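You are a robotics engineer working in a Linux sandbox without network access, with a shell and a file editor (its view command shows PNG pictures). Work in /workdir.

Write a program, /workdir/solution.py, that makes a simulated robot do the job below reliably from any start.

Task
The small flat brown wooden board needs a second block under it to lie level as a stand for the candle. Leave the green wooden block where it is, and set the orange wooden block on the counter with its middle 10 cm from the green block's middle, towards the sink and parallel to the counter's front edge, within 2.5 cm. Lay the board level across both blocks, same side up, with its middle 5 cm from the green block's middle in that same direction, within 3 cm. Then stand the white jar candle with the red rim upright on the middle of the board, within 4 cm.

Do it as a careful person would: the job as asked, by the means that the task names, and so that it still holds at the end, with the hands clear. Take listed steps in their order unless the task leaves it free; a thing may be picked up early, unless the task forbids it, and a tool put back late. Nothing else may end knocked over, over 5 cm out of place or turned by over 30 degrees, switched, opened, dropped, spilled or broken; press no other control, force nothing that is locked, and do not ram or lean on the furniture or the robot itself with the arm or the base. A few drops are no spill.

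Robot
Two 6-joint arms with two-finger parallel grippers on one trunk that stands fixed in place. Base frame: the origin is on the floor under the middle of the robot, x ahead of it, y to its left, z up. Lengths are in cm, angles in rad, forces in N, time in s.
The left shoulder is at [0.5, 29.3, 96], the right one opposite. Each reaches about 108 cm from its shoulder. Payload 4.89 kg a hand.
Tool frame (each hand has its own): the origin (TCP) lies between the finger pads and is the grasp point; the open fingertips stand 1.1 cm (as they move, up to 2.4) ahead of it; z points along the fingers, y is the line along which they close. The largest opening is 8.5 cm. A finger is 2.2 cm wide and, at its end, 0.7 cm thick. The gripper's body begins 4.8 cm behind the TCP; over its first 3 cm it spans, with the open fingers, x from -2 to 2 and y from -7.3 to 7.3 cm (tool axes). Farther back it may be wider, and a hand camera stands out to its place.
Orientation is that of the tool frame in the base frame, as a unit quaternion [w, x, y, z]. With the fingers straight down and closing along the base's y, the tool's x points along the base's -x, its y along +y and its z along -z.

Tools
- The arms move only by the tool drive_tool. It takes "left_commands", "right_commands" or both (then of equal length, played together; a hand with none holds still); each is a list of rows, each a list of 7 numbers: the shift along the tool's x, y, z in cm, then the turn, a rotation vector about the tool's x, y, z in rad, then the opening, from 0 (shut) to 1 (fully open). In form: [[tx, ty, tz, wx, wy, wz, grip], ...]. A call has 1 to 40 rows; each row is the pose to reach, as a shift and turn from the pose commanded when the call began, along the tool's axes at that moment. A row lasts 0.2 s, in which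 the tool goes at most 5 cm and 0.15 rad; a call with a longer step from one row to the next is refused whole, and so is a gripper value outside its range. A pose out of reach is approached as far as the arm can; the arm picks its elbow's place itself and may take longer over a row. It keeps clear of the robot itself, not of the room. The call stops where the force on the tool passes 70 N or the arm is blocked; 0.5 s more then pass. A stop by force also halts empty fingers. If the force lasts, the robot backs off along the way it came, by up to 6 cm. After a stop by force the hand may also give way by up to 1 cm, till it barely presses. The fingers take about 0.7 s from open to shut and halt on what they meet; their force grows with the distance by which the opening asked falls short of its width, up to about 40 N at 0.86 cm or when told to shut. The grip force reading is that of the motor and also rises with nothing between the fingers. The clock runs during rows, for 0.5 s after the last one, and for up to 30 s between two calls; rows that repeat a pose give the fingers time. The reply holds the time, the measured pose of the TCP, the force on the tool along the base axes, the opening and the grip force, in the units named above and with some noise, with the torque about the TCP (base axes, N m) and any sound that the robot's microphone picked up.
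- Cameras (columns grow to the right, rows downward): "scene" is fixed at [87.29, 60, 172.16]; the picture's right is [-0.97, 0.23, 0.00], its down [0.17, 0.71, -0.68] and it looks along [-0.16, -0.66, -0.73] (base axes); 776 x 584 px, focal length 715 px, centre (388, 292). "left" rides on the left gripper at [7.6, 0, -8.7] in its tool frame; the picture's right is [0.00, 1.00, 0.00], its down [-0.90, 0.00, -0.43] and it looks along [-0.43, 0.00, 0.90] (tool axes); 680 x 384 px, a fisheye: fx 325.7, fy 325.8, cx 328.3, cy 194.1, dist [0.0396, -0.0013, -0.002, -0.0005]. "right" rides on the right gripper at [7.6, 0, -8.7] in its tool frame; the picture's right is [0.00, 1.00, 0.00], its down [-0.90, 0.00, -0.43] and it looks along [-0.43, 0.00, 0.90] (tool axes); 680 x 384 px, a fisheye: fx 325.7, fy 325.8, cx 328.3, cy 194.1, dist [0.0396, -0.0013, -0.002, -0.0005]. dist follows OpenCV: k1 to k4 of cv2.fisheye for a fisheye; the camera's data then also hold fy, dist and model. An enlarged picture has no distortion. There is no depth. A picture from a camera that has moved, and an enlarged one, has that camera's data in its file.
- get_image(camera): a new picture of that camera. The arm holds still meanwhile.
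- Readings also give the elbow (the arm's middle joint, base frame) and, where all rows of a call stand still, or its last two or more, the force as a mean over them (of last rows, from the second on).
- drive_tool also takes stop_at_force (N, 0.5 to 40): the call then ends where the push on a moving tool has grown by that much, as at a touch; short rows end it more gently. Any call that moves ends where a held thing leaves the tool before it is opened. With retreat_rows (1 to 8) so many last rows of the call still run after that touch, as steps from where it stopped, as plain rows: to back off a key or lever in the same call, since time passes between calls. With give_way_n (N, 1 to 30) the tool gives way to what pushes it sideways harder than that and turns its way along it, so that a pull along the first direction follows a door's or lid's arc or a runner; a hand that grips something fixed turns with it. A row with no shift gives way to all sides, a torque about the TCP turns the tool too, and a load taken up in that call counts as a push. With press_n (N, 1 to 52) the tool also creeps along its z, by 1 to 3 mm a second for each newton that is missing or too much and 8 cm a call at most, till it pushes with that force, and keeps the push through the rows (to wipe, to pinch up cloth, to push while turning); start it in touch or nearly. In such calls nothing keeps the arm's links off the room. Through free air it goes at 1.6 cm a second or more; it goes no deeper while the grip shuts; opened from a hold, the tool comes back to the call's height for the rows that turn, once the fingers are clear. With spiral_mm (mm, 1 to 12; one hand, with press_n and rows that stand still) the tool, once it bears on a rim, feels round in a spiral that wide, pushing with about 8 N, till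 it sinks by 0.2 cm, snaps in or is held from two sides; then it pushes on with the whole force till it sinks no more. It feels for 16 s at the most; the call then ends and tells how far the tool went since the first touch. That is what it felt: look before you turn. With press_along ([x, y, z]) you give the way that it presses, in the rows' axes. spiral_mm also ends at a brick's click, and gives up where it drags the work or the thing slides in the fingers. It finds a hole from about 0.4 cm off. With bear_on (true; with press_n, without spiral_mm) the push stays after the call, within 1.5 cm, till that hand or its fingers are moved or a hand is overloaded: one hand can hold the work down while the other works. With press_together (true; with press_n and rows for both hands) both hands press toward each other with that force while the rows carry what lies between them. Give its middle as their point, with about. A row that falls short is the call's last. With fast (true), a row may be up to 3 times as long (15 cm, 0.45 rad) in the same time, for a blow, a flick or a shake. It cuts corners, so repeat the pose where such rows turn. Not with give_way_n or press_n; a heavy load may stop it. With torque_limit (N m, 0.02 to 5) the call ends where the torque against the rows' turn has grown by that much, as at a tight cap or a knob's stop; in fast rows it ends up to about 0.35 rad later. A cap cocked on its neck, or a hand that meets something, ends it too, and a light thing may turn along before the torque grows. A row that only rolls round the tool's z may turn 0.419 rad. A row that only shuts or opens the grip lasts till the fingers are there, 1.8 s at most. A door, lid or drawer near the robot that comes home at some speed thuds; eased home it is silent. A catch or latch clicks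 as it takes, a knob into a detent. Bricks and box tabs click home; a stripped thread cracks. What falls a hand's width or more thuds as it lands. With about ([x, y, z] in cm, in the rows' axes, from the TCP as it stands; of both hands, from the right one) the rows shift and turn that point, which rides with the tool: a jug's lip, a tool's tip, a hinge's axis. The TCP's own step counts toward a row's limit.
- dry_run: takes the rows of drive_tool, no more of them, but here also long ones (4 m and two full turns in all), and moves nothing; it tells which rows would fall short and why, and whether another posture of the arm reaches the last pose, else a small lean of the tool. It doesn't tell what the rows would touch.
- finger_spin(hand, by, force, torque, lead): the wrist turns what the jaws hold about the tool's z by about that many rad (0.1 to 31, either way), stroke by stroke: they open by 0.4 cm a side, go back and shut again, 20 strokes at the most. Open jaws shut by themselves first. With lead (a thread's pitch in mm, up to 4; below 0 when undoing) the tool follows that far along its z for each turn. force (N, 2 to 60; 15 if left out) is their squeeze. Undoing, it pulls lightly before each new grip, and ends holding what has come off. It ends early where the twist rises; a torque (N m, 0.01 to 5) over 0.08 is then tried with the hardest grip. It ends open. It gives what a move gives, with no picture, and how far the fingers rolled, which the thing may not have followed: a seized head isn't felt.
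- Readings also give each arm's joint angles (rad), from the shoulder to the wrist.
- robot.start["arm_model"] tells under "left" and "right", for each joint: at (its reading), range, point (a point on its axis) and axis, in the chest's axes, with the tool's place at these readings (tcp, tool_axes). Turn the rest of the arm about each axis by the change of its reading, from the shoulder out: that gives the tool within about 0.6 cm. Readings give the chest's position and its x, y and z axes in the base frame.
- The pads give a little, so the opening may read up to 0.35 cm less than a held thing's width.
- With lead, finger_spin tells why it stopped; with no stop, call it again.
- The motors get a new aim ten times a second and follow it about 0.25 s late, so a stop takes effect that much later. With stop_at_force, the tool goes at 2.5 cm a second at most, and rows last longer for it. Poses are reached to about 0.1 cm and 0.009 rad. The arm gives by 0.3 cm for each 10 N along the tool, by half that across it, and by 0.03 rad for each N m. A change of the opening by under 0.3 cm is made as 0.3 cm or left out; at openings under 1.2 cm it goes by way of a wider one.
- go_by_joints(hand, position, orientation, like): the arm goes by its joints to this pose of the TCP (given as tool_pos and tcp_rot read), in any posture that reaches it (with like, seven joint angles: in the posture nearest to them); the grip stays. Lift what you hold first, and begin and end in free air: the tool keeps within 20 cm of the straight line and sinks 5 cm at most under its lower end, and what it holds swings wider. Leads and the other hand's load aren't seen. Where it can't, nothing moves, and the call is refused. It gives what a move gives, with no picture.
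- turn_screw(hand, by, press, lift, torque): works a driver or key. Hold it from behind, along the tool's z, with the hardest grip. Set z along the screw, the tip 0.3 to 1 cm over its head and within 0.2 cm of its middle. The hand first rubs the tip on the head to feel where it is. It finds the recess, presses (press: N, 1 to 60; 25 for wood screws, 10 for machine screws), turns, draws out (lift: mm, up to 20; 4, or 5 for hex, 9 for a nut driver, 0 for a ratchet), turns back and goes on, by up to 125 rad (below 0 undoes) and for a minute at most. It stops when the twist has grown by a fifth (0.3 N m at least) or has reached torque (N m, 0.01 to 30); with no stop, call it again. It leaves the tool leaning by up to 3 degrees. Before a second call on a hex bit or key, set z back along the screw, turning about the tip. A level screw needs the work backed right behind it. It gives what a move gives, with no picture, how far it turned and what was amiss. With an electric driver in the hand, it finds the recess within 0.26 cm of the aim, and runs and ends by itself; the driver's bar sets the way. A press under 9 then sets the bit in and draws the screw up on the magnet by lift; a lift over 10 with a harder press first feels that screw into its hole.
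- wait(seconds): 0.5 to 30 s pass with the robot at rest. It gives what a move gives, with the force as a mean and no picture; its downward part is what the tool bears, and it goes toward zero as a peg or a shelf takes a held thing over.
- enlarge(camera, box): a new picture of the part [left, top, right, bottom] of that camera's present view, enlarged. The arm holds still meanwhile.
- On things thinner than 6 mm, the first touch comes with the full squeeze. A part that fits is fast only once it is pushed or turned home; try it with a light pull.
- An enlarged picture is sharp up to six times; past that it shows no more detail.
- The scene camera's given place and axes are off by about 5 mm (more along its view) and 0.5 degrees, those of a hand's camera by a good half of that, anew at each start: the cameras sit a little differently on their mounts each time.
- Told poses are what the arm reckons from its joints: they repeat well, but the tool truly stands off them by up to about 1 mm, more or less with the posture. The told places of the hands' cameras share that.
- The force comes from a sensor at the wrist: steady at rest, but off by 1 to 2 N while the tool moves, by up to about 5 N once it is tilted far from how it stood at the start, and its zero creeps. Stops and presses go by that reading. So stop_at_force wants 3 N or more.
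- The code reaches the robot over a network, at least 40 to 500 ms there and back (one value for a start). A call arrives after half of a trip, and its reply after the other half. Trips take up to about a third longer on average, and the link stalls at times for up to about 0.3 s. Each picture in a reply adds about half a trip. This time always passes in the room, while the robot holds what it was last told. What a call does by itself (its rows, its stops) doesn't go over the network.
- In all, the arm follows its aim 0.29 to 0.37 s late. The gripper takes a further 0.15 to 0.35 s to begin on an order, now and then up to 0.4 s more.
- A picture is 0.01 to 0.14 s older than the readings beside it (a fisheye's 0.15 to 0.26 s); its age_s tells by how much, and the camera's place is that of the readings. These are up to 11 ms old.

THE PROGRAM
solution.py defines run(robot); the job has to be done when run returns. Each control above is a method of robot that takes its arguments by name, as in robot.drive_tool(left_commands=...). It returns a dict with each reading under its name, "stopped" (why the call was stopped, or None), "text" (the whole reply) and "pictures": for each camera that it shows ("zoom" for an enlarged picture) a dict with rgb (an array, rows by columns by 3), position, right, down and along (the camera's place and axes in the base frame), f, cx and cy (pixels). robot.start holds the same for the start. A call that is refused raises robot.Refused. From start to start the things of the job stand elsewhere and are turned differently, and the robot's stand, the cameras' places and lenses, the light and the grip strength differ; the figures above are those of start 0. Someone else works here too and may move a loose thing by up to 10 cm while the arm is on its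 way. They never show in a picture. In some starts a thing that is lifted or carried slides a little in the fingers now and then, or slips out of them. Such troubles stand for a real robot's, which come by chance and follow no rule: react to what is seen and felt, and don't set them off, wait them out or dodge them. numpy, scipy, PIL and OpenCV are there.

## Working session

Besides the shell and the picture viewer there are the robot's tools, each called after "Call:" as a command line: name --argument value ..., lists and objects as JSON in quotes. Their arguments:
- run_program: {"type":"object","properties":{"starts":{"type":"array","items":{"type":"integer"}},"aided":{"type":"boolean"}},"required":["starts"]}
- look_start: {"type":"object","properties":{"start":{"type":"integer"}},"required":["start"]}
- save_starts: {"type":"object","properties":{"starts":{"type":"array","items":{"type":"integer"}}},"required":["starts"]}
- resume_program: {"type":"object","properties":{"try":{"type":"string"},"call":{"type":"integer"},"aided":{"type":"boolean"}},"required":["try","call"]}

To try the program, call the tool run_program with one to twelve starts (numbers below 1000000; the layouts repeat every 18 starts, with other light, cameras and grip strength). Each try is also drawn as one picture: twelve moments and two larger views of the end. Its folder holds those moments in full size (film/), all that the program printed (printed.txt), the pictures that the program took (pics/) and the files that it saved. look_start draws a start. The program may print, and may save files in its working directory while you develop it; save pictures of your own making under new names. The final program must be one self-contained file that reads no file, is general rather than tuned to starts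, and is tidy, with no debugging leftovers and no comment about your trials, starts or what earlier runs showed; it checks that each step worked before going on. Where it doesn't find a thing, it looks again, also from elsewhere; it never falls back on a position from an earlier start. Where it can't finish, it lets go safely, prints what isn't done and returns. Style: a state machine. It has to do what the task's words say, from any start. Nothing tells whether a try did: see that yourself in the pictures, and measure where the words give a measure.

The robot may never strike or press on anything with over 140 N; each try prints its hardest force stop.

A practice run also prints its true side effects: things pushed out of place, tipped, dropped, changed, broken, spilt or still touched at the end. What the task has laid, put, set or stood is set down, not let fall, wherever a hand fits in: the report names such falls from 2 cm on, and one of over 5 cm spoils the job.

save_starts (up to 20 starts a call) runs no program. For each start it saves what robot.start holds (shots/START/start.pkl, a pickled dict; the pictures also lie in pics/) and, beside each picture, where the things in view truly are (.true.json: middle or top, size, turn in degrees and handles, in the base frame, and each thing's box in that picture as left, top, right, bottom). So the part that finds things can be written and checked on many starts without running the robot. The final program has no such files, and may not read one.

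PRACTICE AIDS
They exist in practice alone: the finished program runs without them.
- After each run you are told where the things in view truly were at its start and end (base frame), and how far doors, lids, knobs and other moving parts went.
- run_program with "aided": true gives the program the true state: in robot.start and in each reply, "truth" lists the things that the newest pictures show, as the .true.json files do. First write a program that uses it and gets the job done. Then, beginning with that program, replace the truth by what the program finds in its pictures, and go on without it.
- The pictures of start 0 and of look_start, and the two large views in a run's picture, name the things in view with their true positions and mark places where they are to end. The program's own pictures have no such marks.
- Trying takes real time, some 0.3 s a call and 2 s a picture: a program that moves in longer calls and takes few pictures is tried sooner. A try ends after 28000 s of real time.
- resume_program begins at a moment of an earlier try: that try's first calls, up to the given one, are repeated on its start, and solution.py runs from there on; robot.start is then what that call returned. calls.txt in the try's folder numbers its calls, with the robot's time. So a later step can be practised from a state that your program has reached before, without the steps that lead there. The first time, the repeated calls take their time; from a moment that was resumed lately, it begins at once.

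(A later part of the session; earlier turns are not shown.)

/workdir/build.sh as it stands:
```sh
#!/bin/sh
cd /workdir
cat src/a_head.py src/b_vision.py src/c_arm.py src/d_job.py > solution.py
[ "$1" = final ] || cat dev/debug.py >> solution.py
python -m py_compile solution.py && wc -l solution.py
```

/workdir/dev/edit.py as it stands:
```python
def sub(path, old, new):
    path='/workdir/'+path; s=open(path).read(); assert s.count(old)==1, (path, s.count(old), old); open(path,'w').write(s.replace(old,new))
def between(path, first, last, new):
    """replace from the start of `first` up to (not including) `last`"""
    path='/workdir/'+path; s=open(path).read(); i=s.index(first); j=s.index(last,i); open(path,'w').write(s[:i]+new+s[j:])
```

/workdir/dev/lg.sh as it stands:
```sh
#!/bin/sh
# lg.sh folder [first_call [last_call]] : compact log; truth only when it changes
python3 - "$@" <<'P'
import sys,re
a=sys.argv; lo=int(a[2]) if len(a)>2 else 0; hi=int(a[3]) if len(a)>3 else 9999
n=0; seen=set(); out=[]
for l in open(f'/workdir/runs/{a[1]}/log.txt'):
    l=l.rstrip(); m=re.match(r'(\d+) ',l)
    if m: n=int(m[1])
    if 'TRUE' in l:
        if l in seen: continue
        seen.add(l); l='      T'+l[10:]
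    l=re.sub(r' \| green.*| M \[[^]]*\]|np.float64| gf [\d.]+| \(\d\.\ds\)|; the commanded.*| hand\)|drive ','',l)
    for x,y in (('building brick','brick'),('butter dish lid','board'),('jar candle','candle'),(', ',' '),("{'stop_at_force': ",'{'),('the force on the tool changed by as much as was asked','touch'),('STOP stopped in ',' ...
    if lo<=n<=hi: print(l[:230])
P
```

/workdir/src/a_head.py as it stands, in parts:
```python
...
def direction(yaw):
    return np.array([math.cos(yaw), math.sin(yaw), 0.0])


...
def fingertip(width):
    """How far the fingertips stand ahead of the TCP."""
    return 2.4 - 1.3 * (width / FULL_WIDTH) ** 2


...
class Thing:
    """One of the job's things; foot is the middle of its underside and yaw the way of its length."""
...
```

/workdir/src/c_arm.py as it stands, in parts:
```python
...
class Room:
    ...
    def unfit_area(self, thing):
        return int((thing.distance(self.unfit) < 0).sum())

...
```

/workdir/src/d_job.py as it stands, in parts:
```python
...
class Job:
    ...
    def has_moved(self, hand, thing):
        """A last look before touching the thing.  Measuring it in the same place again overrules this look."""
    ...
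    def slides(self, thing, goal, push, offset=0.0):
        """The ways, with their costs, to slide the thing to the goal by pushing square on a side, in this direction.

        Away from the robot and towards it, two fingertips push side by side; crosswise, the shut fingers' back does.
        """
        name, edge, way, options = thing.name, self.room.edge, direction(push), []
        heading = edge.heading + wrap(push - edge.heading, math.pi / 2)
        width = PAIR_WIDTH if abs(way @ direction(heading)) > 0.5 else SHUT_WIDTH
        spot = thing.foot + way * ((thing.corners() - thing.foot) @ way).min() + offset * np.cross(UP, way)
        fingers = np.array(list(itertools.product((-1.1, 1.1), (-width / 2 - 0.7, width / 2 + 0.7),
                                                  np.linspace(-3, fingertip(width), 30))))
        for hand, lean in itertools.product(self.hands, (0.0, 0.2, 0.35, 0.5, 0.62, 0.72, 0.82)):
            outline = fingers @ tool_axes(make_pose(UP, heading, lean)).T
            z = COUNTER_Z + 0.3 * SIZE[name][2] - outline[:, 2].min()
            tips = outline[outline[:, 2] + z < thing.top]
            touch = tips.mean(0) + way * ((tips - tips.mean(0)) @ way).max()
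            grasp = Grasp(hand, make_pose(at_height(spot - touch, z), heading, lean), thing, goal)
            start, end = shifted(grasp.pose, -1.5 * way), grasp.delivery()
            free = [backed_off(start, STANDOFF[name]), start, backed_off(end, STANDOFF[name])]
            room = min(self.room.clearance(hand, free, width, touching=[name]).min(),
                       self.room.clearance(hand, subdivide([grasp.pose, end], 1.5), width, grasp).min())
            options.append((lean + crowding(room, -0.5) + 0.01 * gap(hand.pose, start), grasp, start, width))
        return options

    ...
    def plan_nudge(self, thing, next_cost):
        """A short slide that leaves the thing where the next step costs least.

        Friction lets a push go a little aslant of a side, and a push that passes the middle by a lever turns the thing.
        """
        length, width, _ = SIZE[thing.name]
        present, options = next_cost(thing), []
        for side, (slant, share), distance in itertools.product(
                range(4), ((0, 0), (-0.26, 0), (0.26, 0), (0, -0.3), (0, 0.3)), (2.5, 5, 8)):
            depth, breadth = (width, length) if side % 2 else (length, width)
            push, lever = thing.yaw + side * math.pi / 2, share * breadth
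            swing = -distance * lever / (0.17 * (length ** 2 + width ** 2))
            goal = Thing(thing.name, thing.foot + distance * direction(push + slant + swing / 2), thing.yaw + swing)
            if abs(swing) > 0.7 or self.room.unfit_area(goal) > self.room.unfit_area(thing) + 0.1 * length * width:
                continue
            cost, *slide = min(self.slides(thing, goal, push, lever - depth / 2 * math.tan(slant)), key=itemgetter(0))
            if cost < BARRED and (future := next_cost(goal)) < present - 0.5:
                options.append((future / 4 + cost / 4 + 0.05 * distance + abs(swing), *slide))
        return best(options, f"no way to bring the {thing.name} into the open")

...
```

Call:
run_program --starts '[3,9]' --aided true

```text
start 3: the program ran to its end; ended at 188 s after 79 calls; force stops 0; side effects: none; picture: runs/014_start3/film.png
truly, at the start (base frame, cm): building brick middle [80.4, -11.4, 93.0], turned -90.0 degrees; toaster counter top [86.0, -15.0, 91.0], turned -90.0 degrees; butter dish lid middle [95.1, 19.2, 91.6], turned 0.0 degrees; jar candle middle [84.9, -31.8, 97.2], turned 23.0 degrees; building brick middle [76.3, 0.0, 93.0], turned -90.0 degrees
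truly, at the end (base frame, cm): building brick middle [81.0, -17.6, 93.0], turned -95.0 degrees; toaster counter top [86.0, -15.0, 91.0], turned -90.0 degrees; butter dish lid middle [90.4, 15.9, 91.6], turned -42.0 degrees; jar candle middle [84.9, -31.8, 97.2], turned 23.0 degrees; building brick middle [76.3, 0.0, 93.0], turned -90.0 degrees; toaster browning dial middle [100.0, -30.7, 94.8], turned to 100.0 degrees (shut 0.0, open 250.0); toaster lever middle [109.6, -26.7, 103.7], slid to -0.0 (shut 0.0, open 7.6); toaster middle [112.7, -26.4, 100.5], turned -84.0 degrees; envelope middle [100.5, -48.5, 91.1], its own corners [[97.1, -37.9, 91.0], [94.0, -57.6, 91.0], [103.9, -59.2, 91.0], [107.0, -39.4, 91.1]], 100% lying open; envelope middle [100.0, -49.0, 91.0], its own corners [[92.7, -40.5, 91.0], [97.6, -59.9, 91.0], [107.3, -57.5, 91.0], [102.4, -38.1, 91.0]], 100% lying open; honey bottle middle [87.0, -56.5, 100.5], turned -90.0 degrees; butter dish middle [117.5, 3.5, 94.1], turned -94.0 degrees
truly, parts that move: cutlery drawer slides from 0 (shut) to 450 (open) mm: 0 at the start, 0 to 0 on the way, 0 at the end; sink tap turns from 0 (shut) to 70 (open) degrees: 0 at the start, 0 to 0 on the way, 0 at the end; toaster cancel button slides from 0 (shut) to 2 (open) mm: -0 at the start, -0 to -0 on the way, -0 at the end; tap spout turns from -75 (shut) to 60 (open) degrees: -42 at the start, -42 to -42 on the way, -42 at the end; toaster lever slides from 0 (shut) to 76 (open) mm: -0 at the start, -0 to -0 on the way, -0 at the end; toaster browning dial turns from 0 (shut) to 250 (open) degrees: 100 at the start, 100 to 100 on the way, 100 at the end; utensil drawer slides from 0 (shut) to 450 (open) mm: 0 at the start, 0 to 0 on the way, 0 at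 the end
board lean 0.35 want [-2.1 -7.7] 0 got [-1.9 -8.   0. ] 0.0 0
board lean 0.35 want [-2.   7.7] 0 got [-0.3  8.4  0. ] -11.0 0
board lean 0.35 want [-2.  -4.6] -23 got [-2.5 -3.7  0. ] -31.0 0
orange lean 0.0 want [-0. -5.] 0 got [-0.1 -5.8  0. ] 0.0 0
orange lean 0.0 want [-2.4 -0.6] 0 got [-2.2 -0.3  0. ] -1.0 0
orange lean 0.0 want [ 2.4 -0.6] -25 got [ 2.9 -0.1  0. ] -4.0 0

start 9: the program ran to its end; ended at 156 s after 79 calls; force stops 0; side effects: none; picture: runs/014_start9/film.png
truly, at the start (base frame, cm): building brick middle [70.6, 7.0, 93.0], turned -90.0 degrees; toaster counter top [86.0, -10.0, 91.0], turned -90.0 degrees; butter dish lid middle [95.7, 30.7, 91.6], turned 0.0 degrees; jar candle middle [77.3, -24.1, 97.2], turned -41.0 degrees
truly, at the end (base frame, cm): building brick middle [71.0, 0.8, 93.0], turned -88.0 degrees; toaster counter top [86.0, -10.0, 91.0], turned -90.0 degrees; butter dish lid middle [91.0, 26.9, 91.6], turned -19.0 degrees; jar candle middle [77.3, -24.1, 97.2], turned -41.0 degrees; building brick middle [83.7, -6.6, 93.0], turned -90.0 degrees; cutlery drawer middle [89.0, 17.4, 74.8], slid to 0.0 (shut 0.0, open 45.0); pull-out bread board middle [92.8, -28.7, 86.3], slid to 0.0 (shut 0.0, open 36.0); toaster browning dial middle [100.0, -25.7, 94.8], turned to 100.0 degrees (shut 0.0, open 250.0)
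truly, parts that move: toaster browning dial turns from 0 (shut) to 250 (open) degrees: 100 at the start, 100 to 100 on the way, 100 at the end; cutlery drawer slides from 0 (shut) to 450 (open) mm: 0 at the start, 0 to 0 on the way, 0 at the end; sink tap turns from 0 (shut) to 70 (open) degrees: 0 at the start, 0 to 0 on the way, 0 at the end; tap spout turns from -75 (shut) to 60 (open) degrees: -42 at the start, -42 to -42 on the way, -42 at the end; toaster cancel button slides from 0 (shut) to 2 (open) mm: -0 at the start, -0 to -0 on the way, -0 at the end; toaster lever slides from 0 (shut) to 76 (open) mm: -0 at the start, -0 to -0 on the way, -0 at the end; utensil drawer slides from 0 (shut) to 450 (open) mm: 0 at the start, 0 to 0 on the way, 0 at the end; pull-out bread board slides from 0 (shut) to 360 (open) mm: 0 at the start, 0 to 0 on the way, 0 at the end
board lean 0.35 want [-2.1 -7.7] 0 got [-1.5 -7.9  0. ] 1.0 0
board lean 0.35 want [-2.1  7.7] 0 got [-2.3  8.4  0. ] 11.0 0
board lean 0.35 want [ 0.1 -5. ] -23 got [-0.9 -4.3  0. ] -31.0 0
orange lean 0.0 want [ 0. -5.] 0 got [-0.1 -6.   0. ] 0.0 0
orange lean 0.0 want [-2.4 -0.6] 0 got [-2.1 -0.4  0. ] 0.0 0
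orange lean 0.0 want [ 2.4 -0.6] -25 got [2.6 0.2 0. ] 2.0 0
```

```bash
cd /workdir && python - <<'E'
import sys; sys.path.insert(0,'dev')
from edit import *
A,C,D='src/a_head.py','src/c_arm.py','src/d_job.py'
sub(D,'''        fingers = np.array(list(itertools.product((-1.1, 1.1), (-width / 2 - 0.7, width / 2 + 0.7),
                                                  np.linspace(-3, fingertip(width), 30))))
''','''        fingers = np.array([(x, sign * (width / 2 + 0.7 + 0.28 * up), fingertip(width) - up)
                            for x in (-1.1, 1.1) for sign in (-1, 1) for up in np.linspace(0, 5, 30)])
''')
between(D,"        for side, (slant, share), distance in itertools.product(","            cost, *slide = min(",'''        for side, (slant, lever), distance in itertools.product(
                range(4), ((0, 0), (-0.26, 0), (0.26, 0), (0, -5), (0, 5)), (2.5, 5, 8)):
            depth, breadth = (width, length) if side % 2 else (length, width)
            push, swing = thing.yaw + side * math.pi / 2, -8 * distance * lever / (length ** 2 + width ** 2)
            goal = Thing(thing.name, thing.foot + distance * direction(push + slant + swing / 2), thing.yaw + swing)
            if abs(lever) > breadth / 3 or abs(swing) > 0.7 \\
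                    or self.room.unfit_area(goal) > self.room.unfit_area(thing) + 0.1 * length * width:
                continue
''')
E
python dev/fake.py 60 60 p; ./build.sh
```

```text
60 The job is done.
    orange [-0.2  9.8  0. ] board [-0.3  4.7  4. ] candle [-0.1  5.1  5.3] T 333 cpu 26 36  nudge_block nudge_board nudge_board nudge_board nudge_board lean ('l', 0.45) [('orange', [-4.0, -1.0]), ('board', [18.0, 41.0]), ('candle', [-2.0, -3.0])]
1350 solution.py
```

Call:
run_program --starts '[1,3,4,8,10,11,12,14,16]' --aided true

```text
start 1: the program ran to its end; ended at 232 s after 95 calls; force stops 0; side effects: none; picture: runs/015_start1/film.png
truly, at the start (base frame, cm): building brick middle [68.0, -5.2, 93.0], turned -90.0 degrees; toaster counter top [86.0, -20.0, 91.0], turned -90.0 degrees; butter dish lid middle [76.1, 24.2, 91.6], turned 0.0 degrees; jar candle middle [78.8, -36.3, 97.2], turned 161.0 degrees; building brick middle [78.4, -8.1, 93.0], turned -90.0 degrees
truly, at the end (base frame, cm): building brick middle [78.7, 2.1, 93.0], turned -90.0 degrees; toaster counter top [86.0, -20.0, 91.0], turned -90.0 degrees; butter dish lid middle [78.6, -2.9, 95.6], turned 0.0 degrees; jar candle middle [79.4, -2.6, 102.5], turned 169.0 degrees
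truly, parts that move: toaster browning dial turns from 0 (shut) to 250 (open) degrees: 100 at the start, 100 to 100 on the way, 100 at the end; toaster lever slides from 0 (shut) to 76 (open) mm: -0 at the start, -0 to -0 on the way, -0 at the end; cutlery drawer slides from 0 (shut) to 450 (open) mm: 0 at the start, 0 to 0 on the way, 0 at the end; utensil drawer slides from 0 (shut) to 450 (open) mm: 0 at the start, 0 to 0 on the way, 0 at the end; toaster cancel button slides from 0 (shut) to 2 (open) mm: -0 at the start, -0 to -0 on the way, -0 at the end; sink tap turns from 0 (shut) to 70 (open) degrees: 0 at the start, 0 to 0 on the way, 0 at the end; tap spout turns from -75 (shut) to 60 (open) degrees: -42 at the start, -42 to -42 on the way, -42 at the end
The job is done.

start 3: the program ran to its end; ended at 246 s after 96 calls; force stops 0; side effects: none; picture: runs/015_start3/film.png
truly, at the start (base frame, cm): building brick middle [80.4, -11.4, 93.0], turned -90.0 degrees; toaster counter top [86.0, -15.0, 91.0], turned -90.0 degrees; butter dish lid middle [95.1, 19.2, 91.6], turned 0.0 degrees; jar candle middle [84.9, -31.8, 97.2], turned 23.0 degrees; building brick middle [76.3, 0.0, 93.0], turned -90.0 degrees
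truly, at the end (base frame, cm): building brick middle [76.6, 10.0, 93.0], turned -91.0 degrees; toaster counter top [86.0, -15.0, 91.0], turned -90.0 degrees; butter dish lid middle [76.5, 5.2, 95.6], turned 0.0 degrees; jar candle middle [77.3, 5.4, 102.5], turned 30.0 degrees
truly, parts that move: toaster browning dial turns from 0 (shut) to 250 (open) degrees: 100 at the start, 100 to 100 on the way, 100 at the end; toaster lever slides from 0 (shut) to 76 (open) mm: -0 at the start, -0 to -0 on the way, -0 at the end; cutlery drawer slides from 0 (shut) to 450 (open) mm: 0 at the start, 0 to 0 on the way, 0 at the end; utensil drawer slides from 0 (shut) to 450 (open) mm: 0 at the start, 0 to 0 on the way, 0 at the end; toaster cancel button slides from 0 (shut) to 2 (open) mm: -0 at the start, -0 to -0 on the way, -0 at the end; sink tap turns from 0 (shut) to 70 (open) degrees: 0 at the start, 0 to 0 on the way, 0 at the end
The job is done.

start 4: the program ran to its end; ended at 197 s after 84 calls; force stops 0; side effects: none; picture: runs/015_start4/film.png
truly, at the start (base frame, cm): building brick middle [66.5, -2.1, 93.0], turned -90.0 degrees; toaster counter top [86.0, -20.0, 91.0], turned -90.0 degrees; butter dish lid middle [94.1, 22.5, 91.6], turned 0.0 degrees; jar candle middle [74.7, -39.1, 97.2], turned -116.0 degrees
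truly, at the end (base frame, cm): building brick middle [88.5, -12.9, 93.0], turned -89.0 degrees; toaster counter top [86.0, -20.0, 91.0], turned -90.0 degrees; butter dish lid middle [88.3, -17.8, 95.6], turned -6.0 degrees; jar candle middle [89.1, -17.4, 102.5], turned -109.0 degrees
truly, parts that move: toaster cancel button slides from 0 (shut) to 2 (open) mm: -0 at the start, -0 to -0 on the way, -0 at the end; toaster browning dial turns from 0 (shut) to 250 (open) degrees: 100 at the start, 100 to 100 on the way, 100 at the end; toaster lever slides from 0 (shut) to 76 (open) mm: -0 at the start, -0 to -0 on the way, -0 at the end; utensil drawer slides from 0 (shut) to 450 (open) mm: 0 at the start, 0 to 0 on the way, 0 at the end; cutlery drawer slides from 0 (shut) to 450 (open) mm: 0 at the start, 0 to 0 on the way, 0 at the end; sink tap turns from 0 (shut) to 70 (open) degrees: 0 at the start, 0 to 0 on the way, 0 at the end; tap spout turns from -75 (shut) to 60 (open) degrees: -42 at the start, -42 to -42 on the way, -42 at the end
The job is done.

start 8: the program ran to its end; ended at 223 s after 101 calls; force stops 0; side effects: none; picture: runs/015_start8/film.png
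truly, at the start (base frame, cm): building brick middle [92.9, -7.6, 93.0], turned -90.0 degrees; toaster counter top [86.0, -20.0, 91.0], turned -90.0 degrees; butter dish lid middle [81.3, 18.9, 91.6], turned 0.0 degrees; jar candle middle [74.8, -19.5, 97.2], turned -30.0 degrees
truly, at the end (base frame, cm): building brick middle [79.2, 4.9, 93.0], turned -90.0 degrees; toaster counter top [86.0, -20.0, 91.0], turned -90.0 degrees; butter dish lid middle [79.4, -0.1, 95.6], turned 0.0 degrees; jar candle middle [79.8, -0.1, 102.5], turned 43.0 degrees
truly, parts that move: toaster browning dial turns from 0 (shut) to 250 (open) degrees: 100 at the start, 100 to 100 on the way, 100 at the end; toaster lever slides from 0 (shut) to 76 (open) mm: -0 at the start, -0 to -0 on the way, -0 at the end; cutlery drawer slides from 0 (shut) to 450 (open) mm: 0 at the start, 0 to 0 on the way, 0 at the end; utensil drawer slides from 0 (shut) to 450 (open) mm: 0 at the start, 0 to 0 on the way, 0 at the end; toaster cancel button slides from 0 (shut) to 2 (open) mm: -0 at the start, -0 to -0 on the way, -0 at the end; sink tap turns from 0 (shut) to 70 (open) degrees: 0 at the start, 0 to 0 on the way, 0 at the end; tap spout turns from -75 (shut) to 60 (open) degrees: -42 at the start, -42 to -42 on the way, -42 at the end
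The job is done.

start 10: the program ran to its end; ended at 210 s after 87 calls; force stops 0; side effects: none; picture: runs/015_start10/film.png
truly, at the start (base frame, cm): building brick middle [65.8, -34.1, 93.0], turned -90.0 degrees; toaster counter top [81.0, -20.0, 91.0], turned -90.0 degrees; butter dish lid middle [79.0, 25.5, 91.6], turned 0.0 degrees; jar candle middle [82.2, -22.3, 97.2], turned -35.0 degrees; toaster cancel button middle [94.8, -29.7, 94.8], slid to -0.0 (shut 0.0, open 0.2); toaster browning dial middle [95.0, -35.7, 94.8], turned to 100.0 degrees (shut 0.0, open 250.0); building brick middle [87.6, -8.6, 93.0], turned -90.0 degrees; honey bottle middle [82.0, -61.5, 100.5], turned -90.0 degrees
truly, at the end (base frame, cm): building brick middle [87.9, 1.7, 93.0], turned -90.0 degrees; toaster counter top [81.0, -20.0, 91.0], turned -90.0 degrees; butter dish lid middle [87.7, -3.6, 95.6], turned -1.0 degrees; jar candle middle [87.9, -3.9, 102.5], turned -10.0 degrees
truly, parts that move: toaster cancel button slides from 0 (shut) to 2 (open) mm: -0 at the start, -0 to -0 on the way, -0 at the end; toaster browning dial turns from 0 (shut) to 250 (open) degrees: 100 at the start, 100 to 100 on the way, 100 at the end; toaster lever slides from 0 (shut) to 76 (open) mm: -0 at the start, -0 to -0 on the way, -0 at the end; cutlery drawer slides from 0 (shut) to 450 (open) mm: 0 at the start, 0 to 0 on the way, 0 at the end; utensil drawer slides from 0 (shut) to 450 (open) mm: 0 at the start, 0 to 0 on the way, 0 at the end; sink tap turns from 0 (shut) to 70 (open) degrees: 0 at the start, 0 to 0 on the way, 0 at the end; tap spout turns from -75 (shut) to 60 (open) degrees: -42 at the start, -42 to -42 on the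 way, -42 at the end
The job is done.

start 11: the program ran to its end; ended at 227 s after 85 calls; force stops 0; side effects: none; picture: runs/015_start11/film.png
truly, at the start (base frame, cm): building brick middle [90.8, -4.7, 93.0], turned -90.0 degrees; toaster counter top [81.0, -15.0, 91.0], turned -90.0 degrees; butter dish lid middle [75.4, 24.8, 91.6], turned 0.0 degrees; jar candle middle [67.4, -41.6, 97.2], turned 158.0 degrees; building brick middle [78.0, -16.6, 93.0], turned -90.0 degrees
truly, at the end (base frame, cm): building brick middle [78.0, -7.2, 93.0], turned -90.0 degrees; butter dish lid middle [78.6, -11.3, 95.6], turned 0.0 degrees; jar candle middle [78.8, -11.3, 102.5], turned 161.0 degrees
truly, parts that move: toaster cancel button slides from 0 (shut) to 2 (open) mm: -0 at the start, -0 to -0 on the way, -0 at the end; toaster browning dial turns from 0 (shut) to 250 (open) degrees: 100 at the start, 100 to 100 on the way, 100 at the end; toaster lever slides from 0 (shut) to 76 (open) mm: -0 at the start, -0 to -0 on the way, -0 at the end; utensil drawer slides from 0 (shut) to 450 (open) mm: 0 at the start, 0 to 0 on the way, 0 at the end; cutlery drawer slides from 0 (shut) to 450 (open) mm: 0 at the start, 0 to 0 on the way, 0 at the end; sink tap turns from 0 (shut) to 70 (open) degrees: 0 at the start, 0 to 0 on the way, 0 at the end; tap spout turns from -75 (shut) to 60 (open) degrees: -42 at the start, -42 to -42 on the way, -42 at the end; pull-out bread board slides from 0 (shut) to 360 (open) mm: 0 at the start, 0 to 0 on the way, 0 at the end
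The job is done.

start 12: the program ran to its end; ended at 197 s after 85 calls; force stops 0; side effects: none; picture: runs/015_start12/film.png
truly, at the start (base frame, cm): building brick middle [64.9, -13.9, 93.0], turned -90.0 degrees; toaster counter top [81.0, -15.0, 91.0], turned -90.0 degrees; butter dish lid middle [81.9, 30.3, 91.6], turned 0.0 degrees; jar candle middle [65.2, -32.6, 97.2], turned 15.0 degrees; building brick middle [74.4, -14.9, 93.0], turned -90.0 degrees
truly, at the end (base frame, cm): building brick middle [74.4, -5.1, 93.0], turned -90.0 degrees; toaster counter top [81.0, -15.0, 91.0], turned -90.0 degrees; butter dish lid middle [74.8, -9.7, 95.6], turned -1.0 degrees; jar candle middle [75.2, -10.0, 102.5], turned 20.0 degrees
truly, parts that move: toaster browning dial turns from 0 (shut) to 250 (open) degrees: 100 at the start, 100 to 100 on the way, 100 at the end; toaster lever slides from 0 (shut) to 76 (open) mm: -0 at the start, -0 to -0 on the way, -0 at the end; utensil drawer slides from 0 (shut) to 450 (open) mm: 0 at the start, 0 to 0 on the way, 0 at the end; toaster cancel button slides from 0 (shut) to 2 (open) mm: -0 at the start, -0 to -0 on the way, -0 at the end; cutlery drawer slides from 0 (shut) to 450 (open) mm: 0 at the start, 0 to 0 on the way, 0 at the end; sink tap turns from 0 (shut) to 70 (open) degrees: 0 at the start, 0 to 0 on the way, 0 at the end; tap spout turns from -75 (shut) to 60 (open) degrees: -42 at the start, -42 to -42 on the way, -42 at the end
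The job is done.

start 14: the program ran to its end; ended at 201 s after 86 calls; force stops 0; side effects: none; picture: runs/015_start14/film.png
truly, at the start (base frame, cm): building brick middle [74.4, -0.8, 93.0], turned -90.0 degrees; toaster counter top [86.0, -20.0, 91.0], turned -90.0 degrees; butter dish lid middle [85.4, 25.7, 91.6], turned 0.0 degrees; jar candle middle [70.0, -29.1, 97.2], turned -119.0 degrees
truly, at the end (base frame, cm): building brick middle [91.0, 10.9, 93.0], turned -90.0 degrees; toaster counter top [86.0, -20.0, 91.0], turned -90.0 degrees; butter dish lid middle [90.9, 6.0, 95.6], turned -1.0 degrees; jar candle middle [91.2, 5.8, 102.5], turned -120.0 degrees
truly, parts that move: cutlery drawer slides from 0 (shut) to 450 (open) mm: 0 at the start, 0 to 0 on the way, 0 at the end; toaster lever slides from 0 (shut) to 76 (open) mm: -0 at the start, -0 to -0 on the way, -0 at the end; toaster browning dial turns from 0 (shut) to 250 (open) degrees: 100 at the start, 100 to 100 on the way, 100 at the end; toaster cancel button slides from 0 (shut) to 2 (open) mm: -0 at the start, -0 to -0 on the way, -0 at the end; sink tap turns from 0 (shut) to 70 (open) degrees: 0 at the start, 0 to 0 on the way, 0 at the end; tap spout turns from -75 (shut) to 60 (open) degrees: -42 at the start, -42 to -42 on the way, -42 at the end; utensil drawer slides from 0 (shut) to 450 (open) mm: 0 at the start, 0 to 0 on the way, 0 at the end
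The job is done.

start 16: the program ran to its end; ended at 191 s after 87 calls; force stops 0; side effects: none; picture: runs/015_start16/film.png
truly, at the start (base frame, cm): building brick middle [84.7, -4.8, 93.0], turned -90.0 degrees; toaster counter top [81.0, -15.0, 91.0], turned -90.0 degrees; butter dish lid middle [80.7, 24.4, 91.6], turned 0.0 degrees; jar candle middle [72.1, -30.6, 97.2], turned 115.0 degrees; building brick middle [73.7, 3.4, 93.0], turned -90.0 degrees
truly, at the end (base frame, cm): building brick middle [73.3, 13.2, 93.0], turned -90.0 degrees; toaster counter top [81.0, -15.0, 91.0], turned -90.0 degrees; butter dish lid middle [73.2, 8.4, 95.6], turned 1.0 degrees; jar candle middle [73.9, 8.6, 102.5], turned 119.0 degrees
truly, parts that move: cutlery drawer slides from 0 (shut) to 450 (open) mm: 0 at the start, 0 to 0 on the way, 0 at the end; toaster browning dial turns from 0 (shut) to 250 (open) degrees: 100 at the start, 100 to 100 on the way, 100 at the end; toaster lever slides from 0 (shut) to 76 (open) mm: -0 at the start, -0 to -0 on the way, -0 at the end; utensil drawer slides from 0 (shut) to 450 (open) mm: 0 at the start, 0 to 0 on the way, 0 at the end; toaster cancel button slides from 0 (shut) to 2 (open) mm: -0 at the start, -0 to -0 on the way, -0 at the end; sink tap turns from 0 (shut) to 70 (open) degrees: 0 at the start, 0 to 0 on the way, 0 at the end; tap spout turns from -75 (shut) to 60 (open) degrees: -42 at the start, -42 to -42 on the way, -42 at the end
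The job is done.
```

```bash
cd /workdir && cat > dev/seq.sh <<'E'
#!/bin/sh
for d in runs/$1_start*; do echo "== $d: $(grep END $d/log.txt | sed 's/survey inspect_blocks//; s/inspect_/i_/g')"; grep -h "in hand\|has_moved.*True\|SETBACK\|Traceback" $d/log.txt | cut -c1-140; grep -h "STOP" $d/log.txt | grep -v "changed by as much" | cut -c1-250; done
E
chmod +x dev/seq.sh; dev/seq.sh 015
```

```text
== runs/015_start1: END 231.3 95  take_block set_block i_blocks i_board draw_board i_board draw_board i_board take_board lay_board i_board i_candle take_candle bring_candle stand_candle i_candle
   has_moved board True
   in hand board [78.7, -4.12, 95.22] yaw 0 seen 0.94 expected [78.42, -4.16, 95.22] error [-0.26, -0.73, 0.0]
== runs/015_start10: END 210.2 87  take_block set_block i_blocks i_board draw_board i_board take_board lay_board i_board i_candle take_candle bring_candle stand_candle i_candle
   in hand board [88.22, -5.85, 95.24] yaw 0 seen 0.94 expected [87.63, -5.18, 95.24] error [0.22, -1.34, 0.0]
   in hand board [87.73, -5.33, 95.12] yaw -2 seen 0.94 expected [87.61, -5.17, 95.12] error [0.22, -1.34, 0.0]
== runs/015_start11: END 226.6 85  take_block set_block i_blocks i_board draw_board i_board take_board lay_board i_board i_candle take_candle bring_candle stand_candle i_candle
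   in hand board [79.0, -13.17, 95.46] yaw 0 seen 0.94 expected [78.5, -13.37, 95.46] error [0.57, -2.14, 0.0]
== runs/015_start12: END 196.5 85  take_block set_block i_blocks i_board draw_board i_board take_board lay_board i_board i_candle take_candle bring_candle stand_candle i_candle
   in hand board [74.49, -10.29, 95.23] yaw -2 seen 0.69 expected [74.27, -10.78, 95.23] error [-0.23, -0.98, 0.0]
== runs/015_start14: END 201.1 86  take_block set_block i_blocks i_board draw_board i_board take_board lay_board i_board i_candle take_candle bring_candle stand_candle i_candle
   in hand board [90.88, 5.91, 95.22] yaw 0 seen 0.93 expected [90.71, 6.15, 95.22] error [-0.23, 0.19, 0.0]
== runs/015_start16: END 191.4 87  take_block set_block i_blocks i_board draw_board i_board take_board lay_board i_board i_candle take_candle bring_candle stand_candle i_candle
   in hand board [73.1, 8.4, 95.35] yaw 0 seen 0.95 expected [73.37, 7.52, 95.35] error [0.28, -1.09, 0.0]
   in hand board [73.39, 7.5, 95.22] yaw 0 seen 0.95 expected [73.39, 7.53, 95.22] error [0.28, -1.09, 0.0]
== runs/015_start3: END 245.4 96  take_block set_block i_blocks i_board draw_board i_board draw_board i_board take_board lay_board i_board i_candle take_candle bring_candle stand_candle i_candle
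   has_moved board True
   in hand board [76.29, 4.79, 95.23] yaw 0 seen 0.93 expected [76.06, 5.27, 95.23] error [-0.4, 0.39, 0.0]
== runs/015_start4: END 196.5 84  take_block set_block i_blocks i_board draw_board i_board take_board lay_board i_board i_candle take_candle bring_candle stand_candle i_candle
   in hand board [88.44, -17.39, 95.25] yaw -6 seen 0.84 expected [88.57, -17.51, 95.25] error [0.18, 0.38, 0.0]
== runs/015_start8: END 222.8 101  take_block set_block i_blocks i_board draw_board i_board take_board lay_board i_board i_candle take_candle bring_candle i_candle take_candle bring_candle stand_candle i_candle
   in hand board [78.98, 0.22, 95.36] yaw -1 seen 0.94 expected [79.56, -0.43, 95.36] error [0.72, -0.72, 0.0]
   in hand board [79.55, -0.5, 95.38] yaw -1 seen 0.94 expected [79.55, -0.44, 95.38] error [0.72, -0.72, 0.0]
```

```bash
cd /workdir && dev/lg.sh 015_start8 72 92 | grep -v "route\|look" | cut -c1-140; for s in 1 3; do dev/lg.sh 015_start$s | grep "T board" | head -3; done
```

```text
72 t 151.6 image right eye [65.8 -14.6 115.2]
   has_moved candle False
73 t 156.1 right 17 {5} p [75.7 -14.74 100.33] F [-1 0 1] w 4.24
74 t 157.9 right 2  p [75.71 -14.77 100.33] F [-0.2 -1.3 0.8] w 0.65
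STATE bring_candle
75 t 157.9 image scene eye [79.8 66.4 165.9]
      T candle [76.1 -19.9 97.3] yaw -17 tilt 1
76 t 159.9 right 3  p [75.68 -14.64 101.83] F [0.7 -0.4 0.5] w 0.59
77 t 161.8 right 5  p [74.67 -11.23 101.84] F [-0.9 -0.8 0] w 0.59
78 t 163 right 8 {5} p [74.66 -11.24 101.83] F [-0.4 -0.7 0.8] w 0.59 STOP row 3 (right: touch
79 t 166.4 right 6  p [74.67 -11.25 101.85] F [-0.4 -0.1 0.2] w 4.21
80 t 169 right 9  p [73.64 -11.67 109.22] F [-0.6 0.3 0.1] w 4.21
STATE inspect_candle
81 t 173.6 right 19  p [73.83 -11.85 116.97] F [-1.3 0.2 0.2] w 4.21
82 t 175.3 right 2  p [73.83 -11.87 116.96] F [-1.2 0.1 0.5] w 8.53
83 t 175.3 image right eye [76.2 -16 127.4]
      T candle [76.9 -15.8 97.2] yaw 5 tilt 0
STATE take_candle
84 t 178.2 right 2  p [73.83 -11.87 116.96] F [-1.2 -0.1 0.5] w 4.24
85 t 183.5 right 23  p [77.04 -10.75 107.69] F [-0.9 -0.4 0.7] w 4.24
86 t 183.5 image right eye [68.2 -10.8 115]
   has_moved candle False
87 t 187.8 right 16 {5} p [78.12 -10.85 100.33] F [-0.8 0.1 0.9] w 4.24
88 t 189.6 right 2  p [78.13 -10.86 100.34] F [0.5 -0.7 0.9] w 0.59
STATE bring_candle
89 t 189.6 image scene eye [79.8 66.4 165.9]
      T candle [78.4 -15.9 97.3] yaw 21 tilt 1
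90 t 191.6 right 3  p [78.14 -10.83 101.77] F [-0.5 0.3 -5] w 0.59
91 t 193.6 right 5  p [80.26 -11.24 101.82] F [-1.2 -0.2 -4.8] w 0.59
92 t 195.9 right 8 {5} p [80.24 -11.18 100.34] F [-1 0.2 -3.7] w 0.59 STOP row 8 (right: touch
STATE stand_candle
      T board [76.1 24.2 91.6] yaw 0 tilt 0
      T board [74.3 18.4 91.6] yaw -1 tilt 0
      T board [68.8 18.5 91.6] yaw -1 tilt 0
      T board [95.1 19.2 91.6] yaw 0 tilt 0
      T board [89.5 20 91.6] yaw 1 tilt 0
      T board [68.6 19.9 91.6] yaw 0 tilt 0
```

Call:
run_program --starts '[0,2,5,6,7,9,13,15,17]' --aided true

```text
start 0: the program ran to its end; ended at 271 s after 103 calls; force stops 0; side effects: none; picture: runs/016_start0/film.png
truly, at the start (base frame, cm): building brick middle [74.5, -25.5, 93.0], turned -90.0 degrees; toaster counter top [91.0, -20.0, 91.0], turned -90.0 degrees; butter dish lid middle [90.9, 13.9, 91.6], turned 0.0 degrees; jar candle middle [89.7, -44.7, 97.2], turned -102.0 degrees
truly, at the end (base frame, cm): building brick middle [88.9, -3.4, 93.0], turned -91.0 degrees; toaster counter top [91.0, -20.0, 91.0], turned -90.0 degrees; butter dish lid middle [89.0, -8.0, 95.6], turned 0.0 degrees; jar candle middle [89.6, -7.9, 102.5], turned -94.0 degrees
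truly, parts that move: toaster browning dial turns from 0 (shut) to 250 (open) degrees: 100 at the start, 100 to 100 on the way, 100 at the end; toaster lever slides from 0 (shut) to 76 (open) mm: -0 at the start, -0 to -0 on the way, -0 at the end; utensil drawer slides from 0 (shut) to 450 (open) mm: 0 at the start, 0 to 0 on the way, 0 at the end; cutlery drawer slides from 0 (shut) to 450 (open) mm: 0 at the start, 0 to 0 on the way, 0 at the end; toaster cancel button slides from 0 (shut) to 2 (open) mm: -0 at the start, -0 to -0 on the way, -0 at the end; sink tap turns from 0 (shut) to 70 (open) degrees: 0 at the start, 0 to 0 on the way, 0 at the end; sink lamp switch turns from -25 (shut) to 25 (open) degrees: 25 at the start, 25 to 25 on the way, 25 at the end; tap spout turns from -75 (shut) to 60 (open) degrees: -42 at the start, -42 to -42 on the way, -42 at the end
The job is done.

start 2: the program ran to its end; ended at 265 s after 109 calls; force stops 0; side effects: none; picture: runs/016_start2/film.png
truly, at the start (base frame, cm): building brick middle [79.3, -37.1, 93.0], turned -90.0 degrees; toaster counter top [86.0, -20.0, 91.0], turned -90.0 degrees; butter dish lid middle [74.4, 25.3, 91.6], turned 0.0 degrees; jar candle middle [89.7, -23.3, 97.2], turned 162.0 degrees
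truly, at the end (base frame, cm): building brick middle [100.3, -0.6, 93.0], turned -89.0 degrees; toaster counter top [86.0, -20.0, 91.0], turned -90.0 degrees; butter dish lid middle [99.7, -5.3, 95.6], turned -4.0 degrees; jar candle middle [101.3, -4.2, 102.5], turned -164.0 degrees
truly, parts that move: toaster lever slides from 0 (shut) to 76 (open) mm: -0 at the start, -0 to -0 on the way, -0 at the end; toaster browning dial turns from 0 (shut) to 250 (open) degrees: 100 at the start, 100 to 100 on the way, 100 at the end; cutlery drawer slides from 0 (shut) to 450 (open) mm: 0 at the start, 0 to 0 on the way, 0 at the end; utensil drawer slides from 0 (shut) to 450 (open) mm: 0 at the start, 0 to 0 on the way, 0 at the end; toaster cancel button slides from 0 (shut) to 2 (open) mm: -0 at the start, -0 to -0 on the way, -0 at the end; sink tap turns from 0 (shut) to 70 (open) degrees: 0 at the start, 0 to 0 on the way, 0 at the end; tap spout turns from -75 (shut) to 60 (open) degrees: -42 at the start, -42 to -42 on the way, -42 at the end; sink lamp switch turns from -25 (shut) to 25 (open) degrees: 25 at the start, 25 to 25 on the way, 25 at the end
The job is done.

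start 5: the program ran to its end; ended at 219 s after 95 calls; force stops 0; side effects: none; picture: runs/016_start5/film.png
truly, at the start (base frame, cm): building brick middle [72.7, 12.5, 93.0], turned -90.0 degrees; toaster counter top [86.0, -15.0, 91.0], turned -90.0 degrees; butter dish lid middle [80.8, 30.0, 91.6], turned 0.0 degrees; jar candle middle [75.0, -38.1, 97.2], turned -88.0 degrees; building brick middle [83.2, -12.0, 93.0], turned -90.0 degrees
truly, at the end (base frame, cm): building brick middle [83.1, -1.9, 93.0], turned -90.0 degrees; toaster counter top [86.0, -15.0, 91.0], turned -90.0 degrees; butter dish lid middle [83.0, -7.0, 95.6], turned -1.0 degrees; jar candle middle [83.8, -6.6, 102.5], turned -57.0 degrees
truly, parts that move: toaster browning dial turns from 0 (shut) to 250 (open) degrees: 100 at the start, 100 to 100 on the way, 100 at the end; toaster lever slides from 0 (shut) to 76 (open) mm: -0 at the start, -0 to -0 on the way, -0 at the end; utensil drawer slides from 0 (shut) to 450 (open) mm: 0 at the start, 0 to 0 on the way, 0 at the end; cutlery drawer slides from 0 (shut) to 450 (open) mm: 0 at the start, 0 to 0 on the way, 0 at the end; toaster cancel button slides from 0 (shut) to 2 (open) mm: -0 at the start, -0 to -0 on the way, -0 at the end; sink tap turns from 0 (shut) to 70 (open) degrees: 0 at the start, 0 to 0 on the way, 0 at the end; tap spout turns from -75 (shut) to 60 (open) degrees: -42 at the start, -42 to -42 on the way, -42 at the end
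The job is done.

start 6: the program ran to its end; ended at 241 s after 98 calls; force stops 0; side effects: none; picture: runs/016_start6/film.png
truly, at the start (base frame, cm): building brick middle [73.4, -9.7, 93.0], turned -90.0 degrees; toaster counter top [86.0, -10.0, 91.0], turned -90.0 degrees; butter dish lid middle [97.8, 31.2, 91.6], turned 0.0 degrees; jar candle middle [91.1, -12.7, 97.2], turned -75.0 degrees
truly, at the end (base frame, cm): building brick middle [88.2, 18.5, 93.0], turned -90.0 degrees; toaster counter top [86.0, -10.0, 91.0], turned -90.0 degrees; butter dish lid middle [87.9, 13.3, 95.6], turned -1.0 degrees; jar candle middle [88.4, 13.7, 102.5], turned -69.0 degrees
truly, parts that move: toaster browning dial turns from 0 (shut) to 250 (open) degrees: 100 at the start, 100 to 100 on the way, 100 at the end; cutlery drawer slides from 0 (shut) to 450 (open) mm: 0 at the start, 0 to 0 on the way, 0 at the end; toaster lever slides from 0 (shut) to 76 (open) mm: -0 at the start, -0 to -0 on the way, -0 at the end; toaster cancel button slides from 0 (shut) to 2 (open) mm: -0 at the start, -0 to -0 on the way, -0 at the end; utensil drawer slides from 0 (shut) to 450 (open) mm: 0 at the start, 0 to 0 on the way, 0 at the end; sink tap turns from 0 (shut) to 70 (open) degrees: 0 at the start, 0 to 0 on the way, 0 at the end; tap spout turns from -75 (shut) to 60 (open) degrees: -42 at the start, -42 to -42 on the way, -42 at the end; sink lamp switch turns from -25 (shut) to 25 (open) degrees: 25 at the start, 25 to 25 on the way, 25 at the end
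The job is done.

start 7: the program ran to its end; ended at 189 s after 88 calls; force stops 0; side effects: none; picture: runs/016_start7/film.png
truly, at the start (base frame, cm): building brick middle [71.0, -24.1, 93.0], turned -90.0 degrees; toaster counter top [81.0, -15.0, 91.0], turned -90.0 degrees; butter dish lid middle [83.4, 20.1, 91.6], turned 0.0 degrees; jar candle middle [69.7, -41.6, 97.2], turned 161.0 degrees; building brick middle [70.8, -3.0, 93.0], turned -90.0 degrees
truly, at the end (base frame, cm): building brick middle [70.6, 6.9, 93.0], turned -90.0 degrees; toaster counter top [81.0, -15.0, 91.0], turned -90.0 degrees; butter dish lid middle [70.5, 2.1, 95.6], turned 0.0 degrees; jar candle middle [71.2, 2.3, 102.5], turned 167.0 degrees
truly, parts that move: toaster browning dial turns from 0 (shut) to 250 (open) degrees: 100 at the start, 100 to 100 on the way, 100 at the end; toaster lever slides from 0 (shut) to 76 (open) mm: -0 at the start, -0 to -0 on the way, -0 at the end; cutlery drawer slides from 0 (shut) to 450 (open) mm: 0 at the start, 0 to 0 on the way, 0 at the end; utensil drawer slides from 0 (shut) to 450 (open) mm: 0 at the start, 0 to 0 on the way, 0 at the end; toaster cancel button slides from 0 (shut) to 2 (open) mm: -0 at the start, -0 to -0 on the way, -0 at the end; sink tap turns from 0 (shut) to 70 (open) degrees: 0 at the start, 0 to 0 on the way, 0 at the end
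The job is done.

start 9: the program ran to its end; ended at 224 s after 95 calls; force stops 0; side effects: none; picture: runs/016_start9/film.png
truly, at the start (base frame, cm): building brick middle [70.6, 7.0, 93.0], turned -90.0 degrees; toaster counter top [86.0, -10.0, 91.0], turned -90.0 degrees; butter dish lid middle [95.7, 30.7, 91.6], turned 0.0 degrees; jar candle middle [77.3, -24.1, 97.2], turned -41.0 degrees
truly, at the end (base frame, cm): building brick middle [83.3, 3.2, 93.0], turned -90.0 degrees; butter dish lid middle [83.2, -1.6, 95.6], turned 0.0 degrees; jar candle middle [83.5, -1.1, 102.5], turned -33.0 degrees
truly, parts that move: toaster browning dial turns from 0 (shut) to 250 (open) degrees: 100 at the start, 100 to 100 on the way, 100 at the end; toaster lever slides from 0 (shut) to 76 (open) mm: -0 at the start, -0 to -0 on the way, -0 at the end; utensil drawer slides from 0 (shut) to 450 (open) mm: 0 at the start, 0 to 0 on the way, 0 at the end; cutlery drawer slides from 0 (shut) to 450 (open) mm: 0 at the start, 0 to 0 on the way, 0 at the end; toaster cancel button slides from 0 (shut) to 2 (open) mm: -0 at the start, -0 to -0 on the way, -0 at the end; tap spout turns from -75 (shut) to 60 (open) degrees: -42 at the start, -42 to -42 on the way, -42 at the end; sink tap turns from 0 (shut) to 70 (open) degrees: 0 at the start, 0 to 0 on the way, 0 at the end; sink lamp switch turns from -25 (shut) to 25 (open) degrees: 25 at the start, 25 to 25 on the way, 25 at the end
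The job is done.

start 13: the program ran to its end; ended at 221 s after 87 calls; force stops 0; side effects: none; picture: runs/016_start13/film.png
truly, at the start (base frame, cm): building brick middle [67.0, 6.0, 93.0], turned -90.0 degrees; toaster counter top [86.0, -15.0, 91.0], turned -90.0 degrees; butter dish lid middle [92.2, 11.4, 91.6], turned 0.0 degrees; jar candle middle [73.8, -22.0, 97.2], turned -172.0 degrees
truly, at the end (base frame, cm): building brick middle [90.2, 1.7, 93.0], turned -90.0 degrees; toaster counter top [86.0, -15.0, 91.0], turned -90.0 degrees; butter dish lid middle [90.1, -3.8, 95.6], turned 0.0 degrees; jar candle middle [90.7, -3.9, 102.5], turned -168.0 degrees
truly, parts that move: toaster browning dial turns from 0 (shut) to 250 (open) degrees: 100 at the start, 100 to 100 on the way, 100 at the end; toaster lever slides from 0 (shut) to 76 (open) mm: -0 at the start, -0 to -0 on the way, -0 at the end; utensil drawer slides from 0 (shut) to 450 (open) mm: 0 at the start, 0 to 0 on the way, 0 at the end; cutlery drawer slides from 0 (shut) to 450 (open) mm: 0 at the start, 0 to 0 on the way, 0 at the end; toaster cancel button slides from 0 (shut) to 2 (open) mm: -0 at the start, -0 to -0 on the way, -0 at the end; sink tap turns from 0 (shut) to 70 (open) degrees: 0 at the start, 0 to 0 on the way, 0 at the end; pull-out bread board slides from 0 (shut) to 360 (open) mm: 0 at the start, 0 to 0 on the way, 0 at the end; sink lamp switch turns from -25 (shut) to 25 (open) degrees: 25 at the start, 25 to 25 on the way, 25 at the end
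The job is done.

start 15: the program ran to its end; ended at 200 s after 86 calls; force stops 0; side effects: none; picture: runs/016_start15/film.png
truly, at the start (base frame, cm): building brick middle [71.8, -1.5, 93.0], turned -90.0 degrees; toaster counter top [86.0, -10.0, 91.0], turned -90.0 degrees; butter dish lid middle [82.2, 30.4, 91.6], turned 0.0 degrees; jar candle middle [74.4, -15.3, 97.2], turned 132.0 degrees
truly, at the end (base frame, cm): building brick middle [85.0, 8.4, 93.0], turned -89.0 degrees; toaster counter top [86.0, -10.0, 91.0], turned -90.0 degrees; butter dish lid middle [85.2, 4.2, 95.6], turned 0.0 degrees; jar candle middle [86.1, 3.6, 102.5], turned 140.0 degrees
truly, parts that move: toaster browning dial turns from 0 (shut) to 250 (open) degrees: 100 at the start, 100 to 100 on the way, 100 at the end; toaster lever slides from 0 (shut) to 76 (open) mm: -0 at the start, -0 to -0 on the way, -0 at the end; cutlery drawer slides from 0 (shut) to 450 (open) mm: 0 at the start, 0 to 0 on the way, 0 at the end; utensil drawer slides from 0 (shut) to 450 (open) mm: 0 at the start, 0 to 0 on the way, 0 at the end; toaster cancel button slides from 0 (shut) to 2 (open) mm: -0 at the start, -0 to -0 on the way, -0 at the end; tap spout turns from -75 (shut) to 60 (open) degrees: -42 at the start, -42 to -42 on the way, -42 at the end
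The job is done.

start 17: the program ran to its end; ended at 219 s after 95 calls; force stops 0; side effects: none; picture: runs/016_start17/film.png
truly, at the start (base frame, cm): building brick middle [70.1, -17.8, 93.0], turned -90.0 degrees; toaster counter top [81.0, -20.0, 91.0], turned -90.0 degrees; butter dish lid middle [71.5, 24.1, 91.6], turned 0.0 degrees; jar candle middle [66.4, -40.0, 97.2], turned 64.0 degrees
truly, at the end (base frame, cm): building brick middle [90.1, 1.5, 93.0], turned -90.0 degrees; toaster counter top [81.0, -20.0, 91.0], turned -90.0 degrees; butter dish lid middle [89.7, -3.3, 95.6], turned 0.0 degrees; jar candle middle [90.5, -2.7, 102.5], turned 65.0 degrees
truly, parts that move: toaster lever slides from 0 (shut) to 76 (open) mm: -0 at the start, -0 to -0 on the way, -0 at the end; toaster browning dial turns from 0 (shut) to 250 (open) degrees: 100 at the start, 100 to 100 on the way, 100 at the end; cutlery drawer slides from 0 (shut) to 450 (open) mm: 0 at the start, 0 to 0 on the way, 0 at the end; toaster cancel button slides from 0 (shut) to 2 (open) mm: -0 at the start, -0 to -0 on the way, -0 at the end; utensil drawer slides from 0 (shut) to 450 (open) mm: 0 at the start, 0 to 0 on the way, 0 at the end; sink tap turns from 0 (shut) to 70 (open) degrees: 0 at the start, 0 to 0 on the way, 0 at the end; tap spout turns from -75 (shut) to 60 (open) degrees: -42 at the start, -42 to -42 on the way, -42 at the end; sink lamp switch turns from -25 (shut) to 25 (open) degrees: 25 at the start, 25 to 25 on the way, 25 at the end
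The job is done.
```

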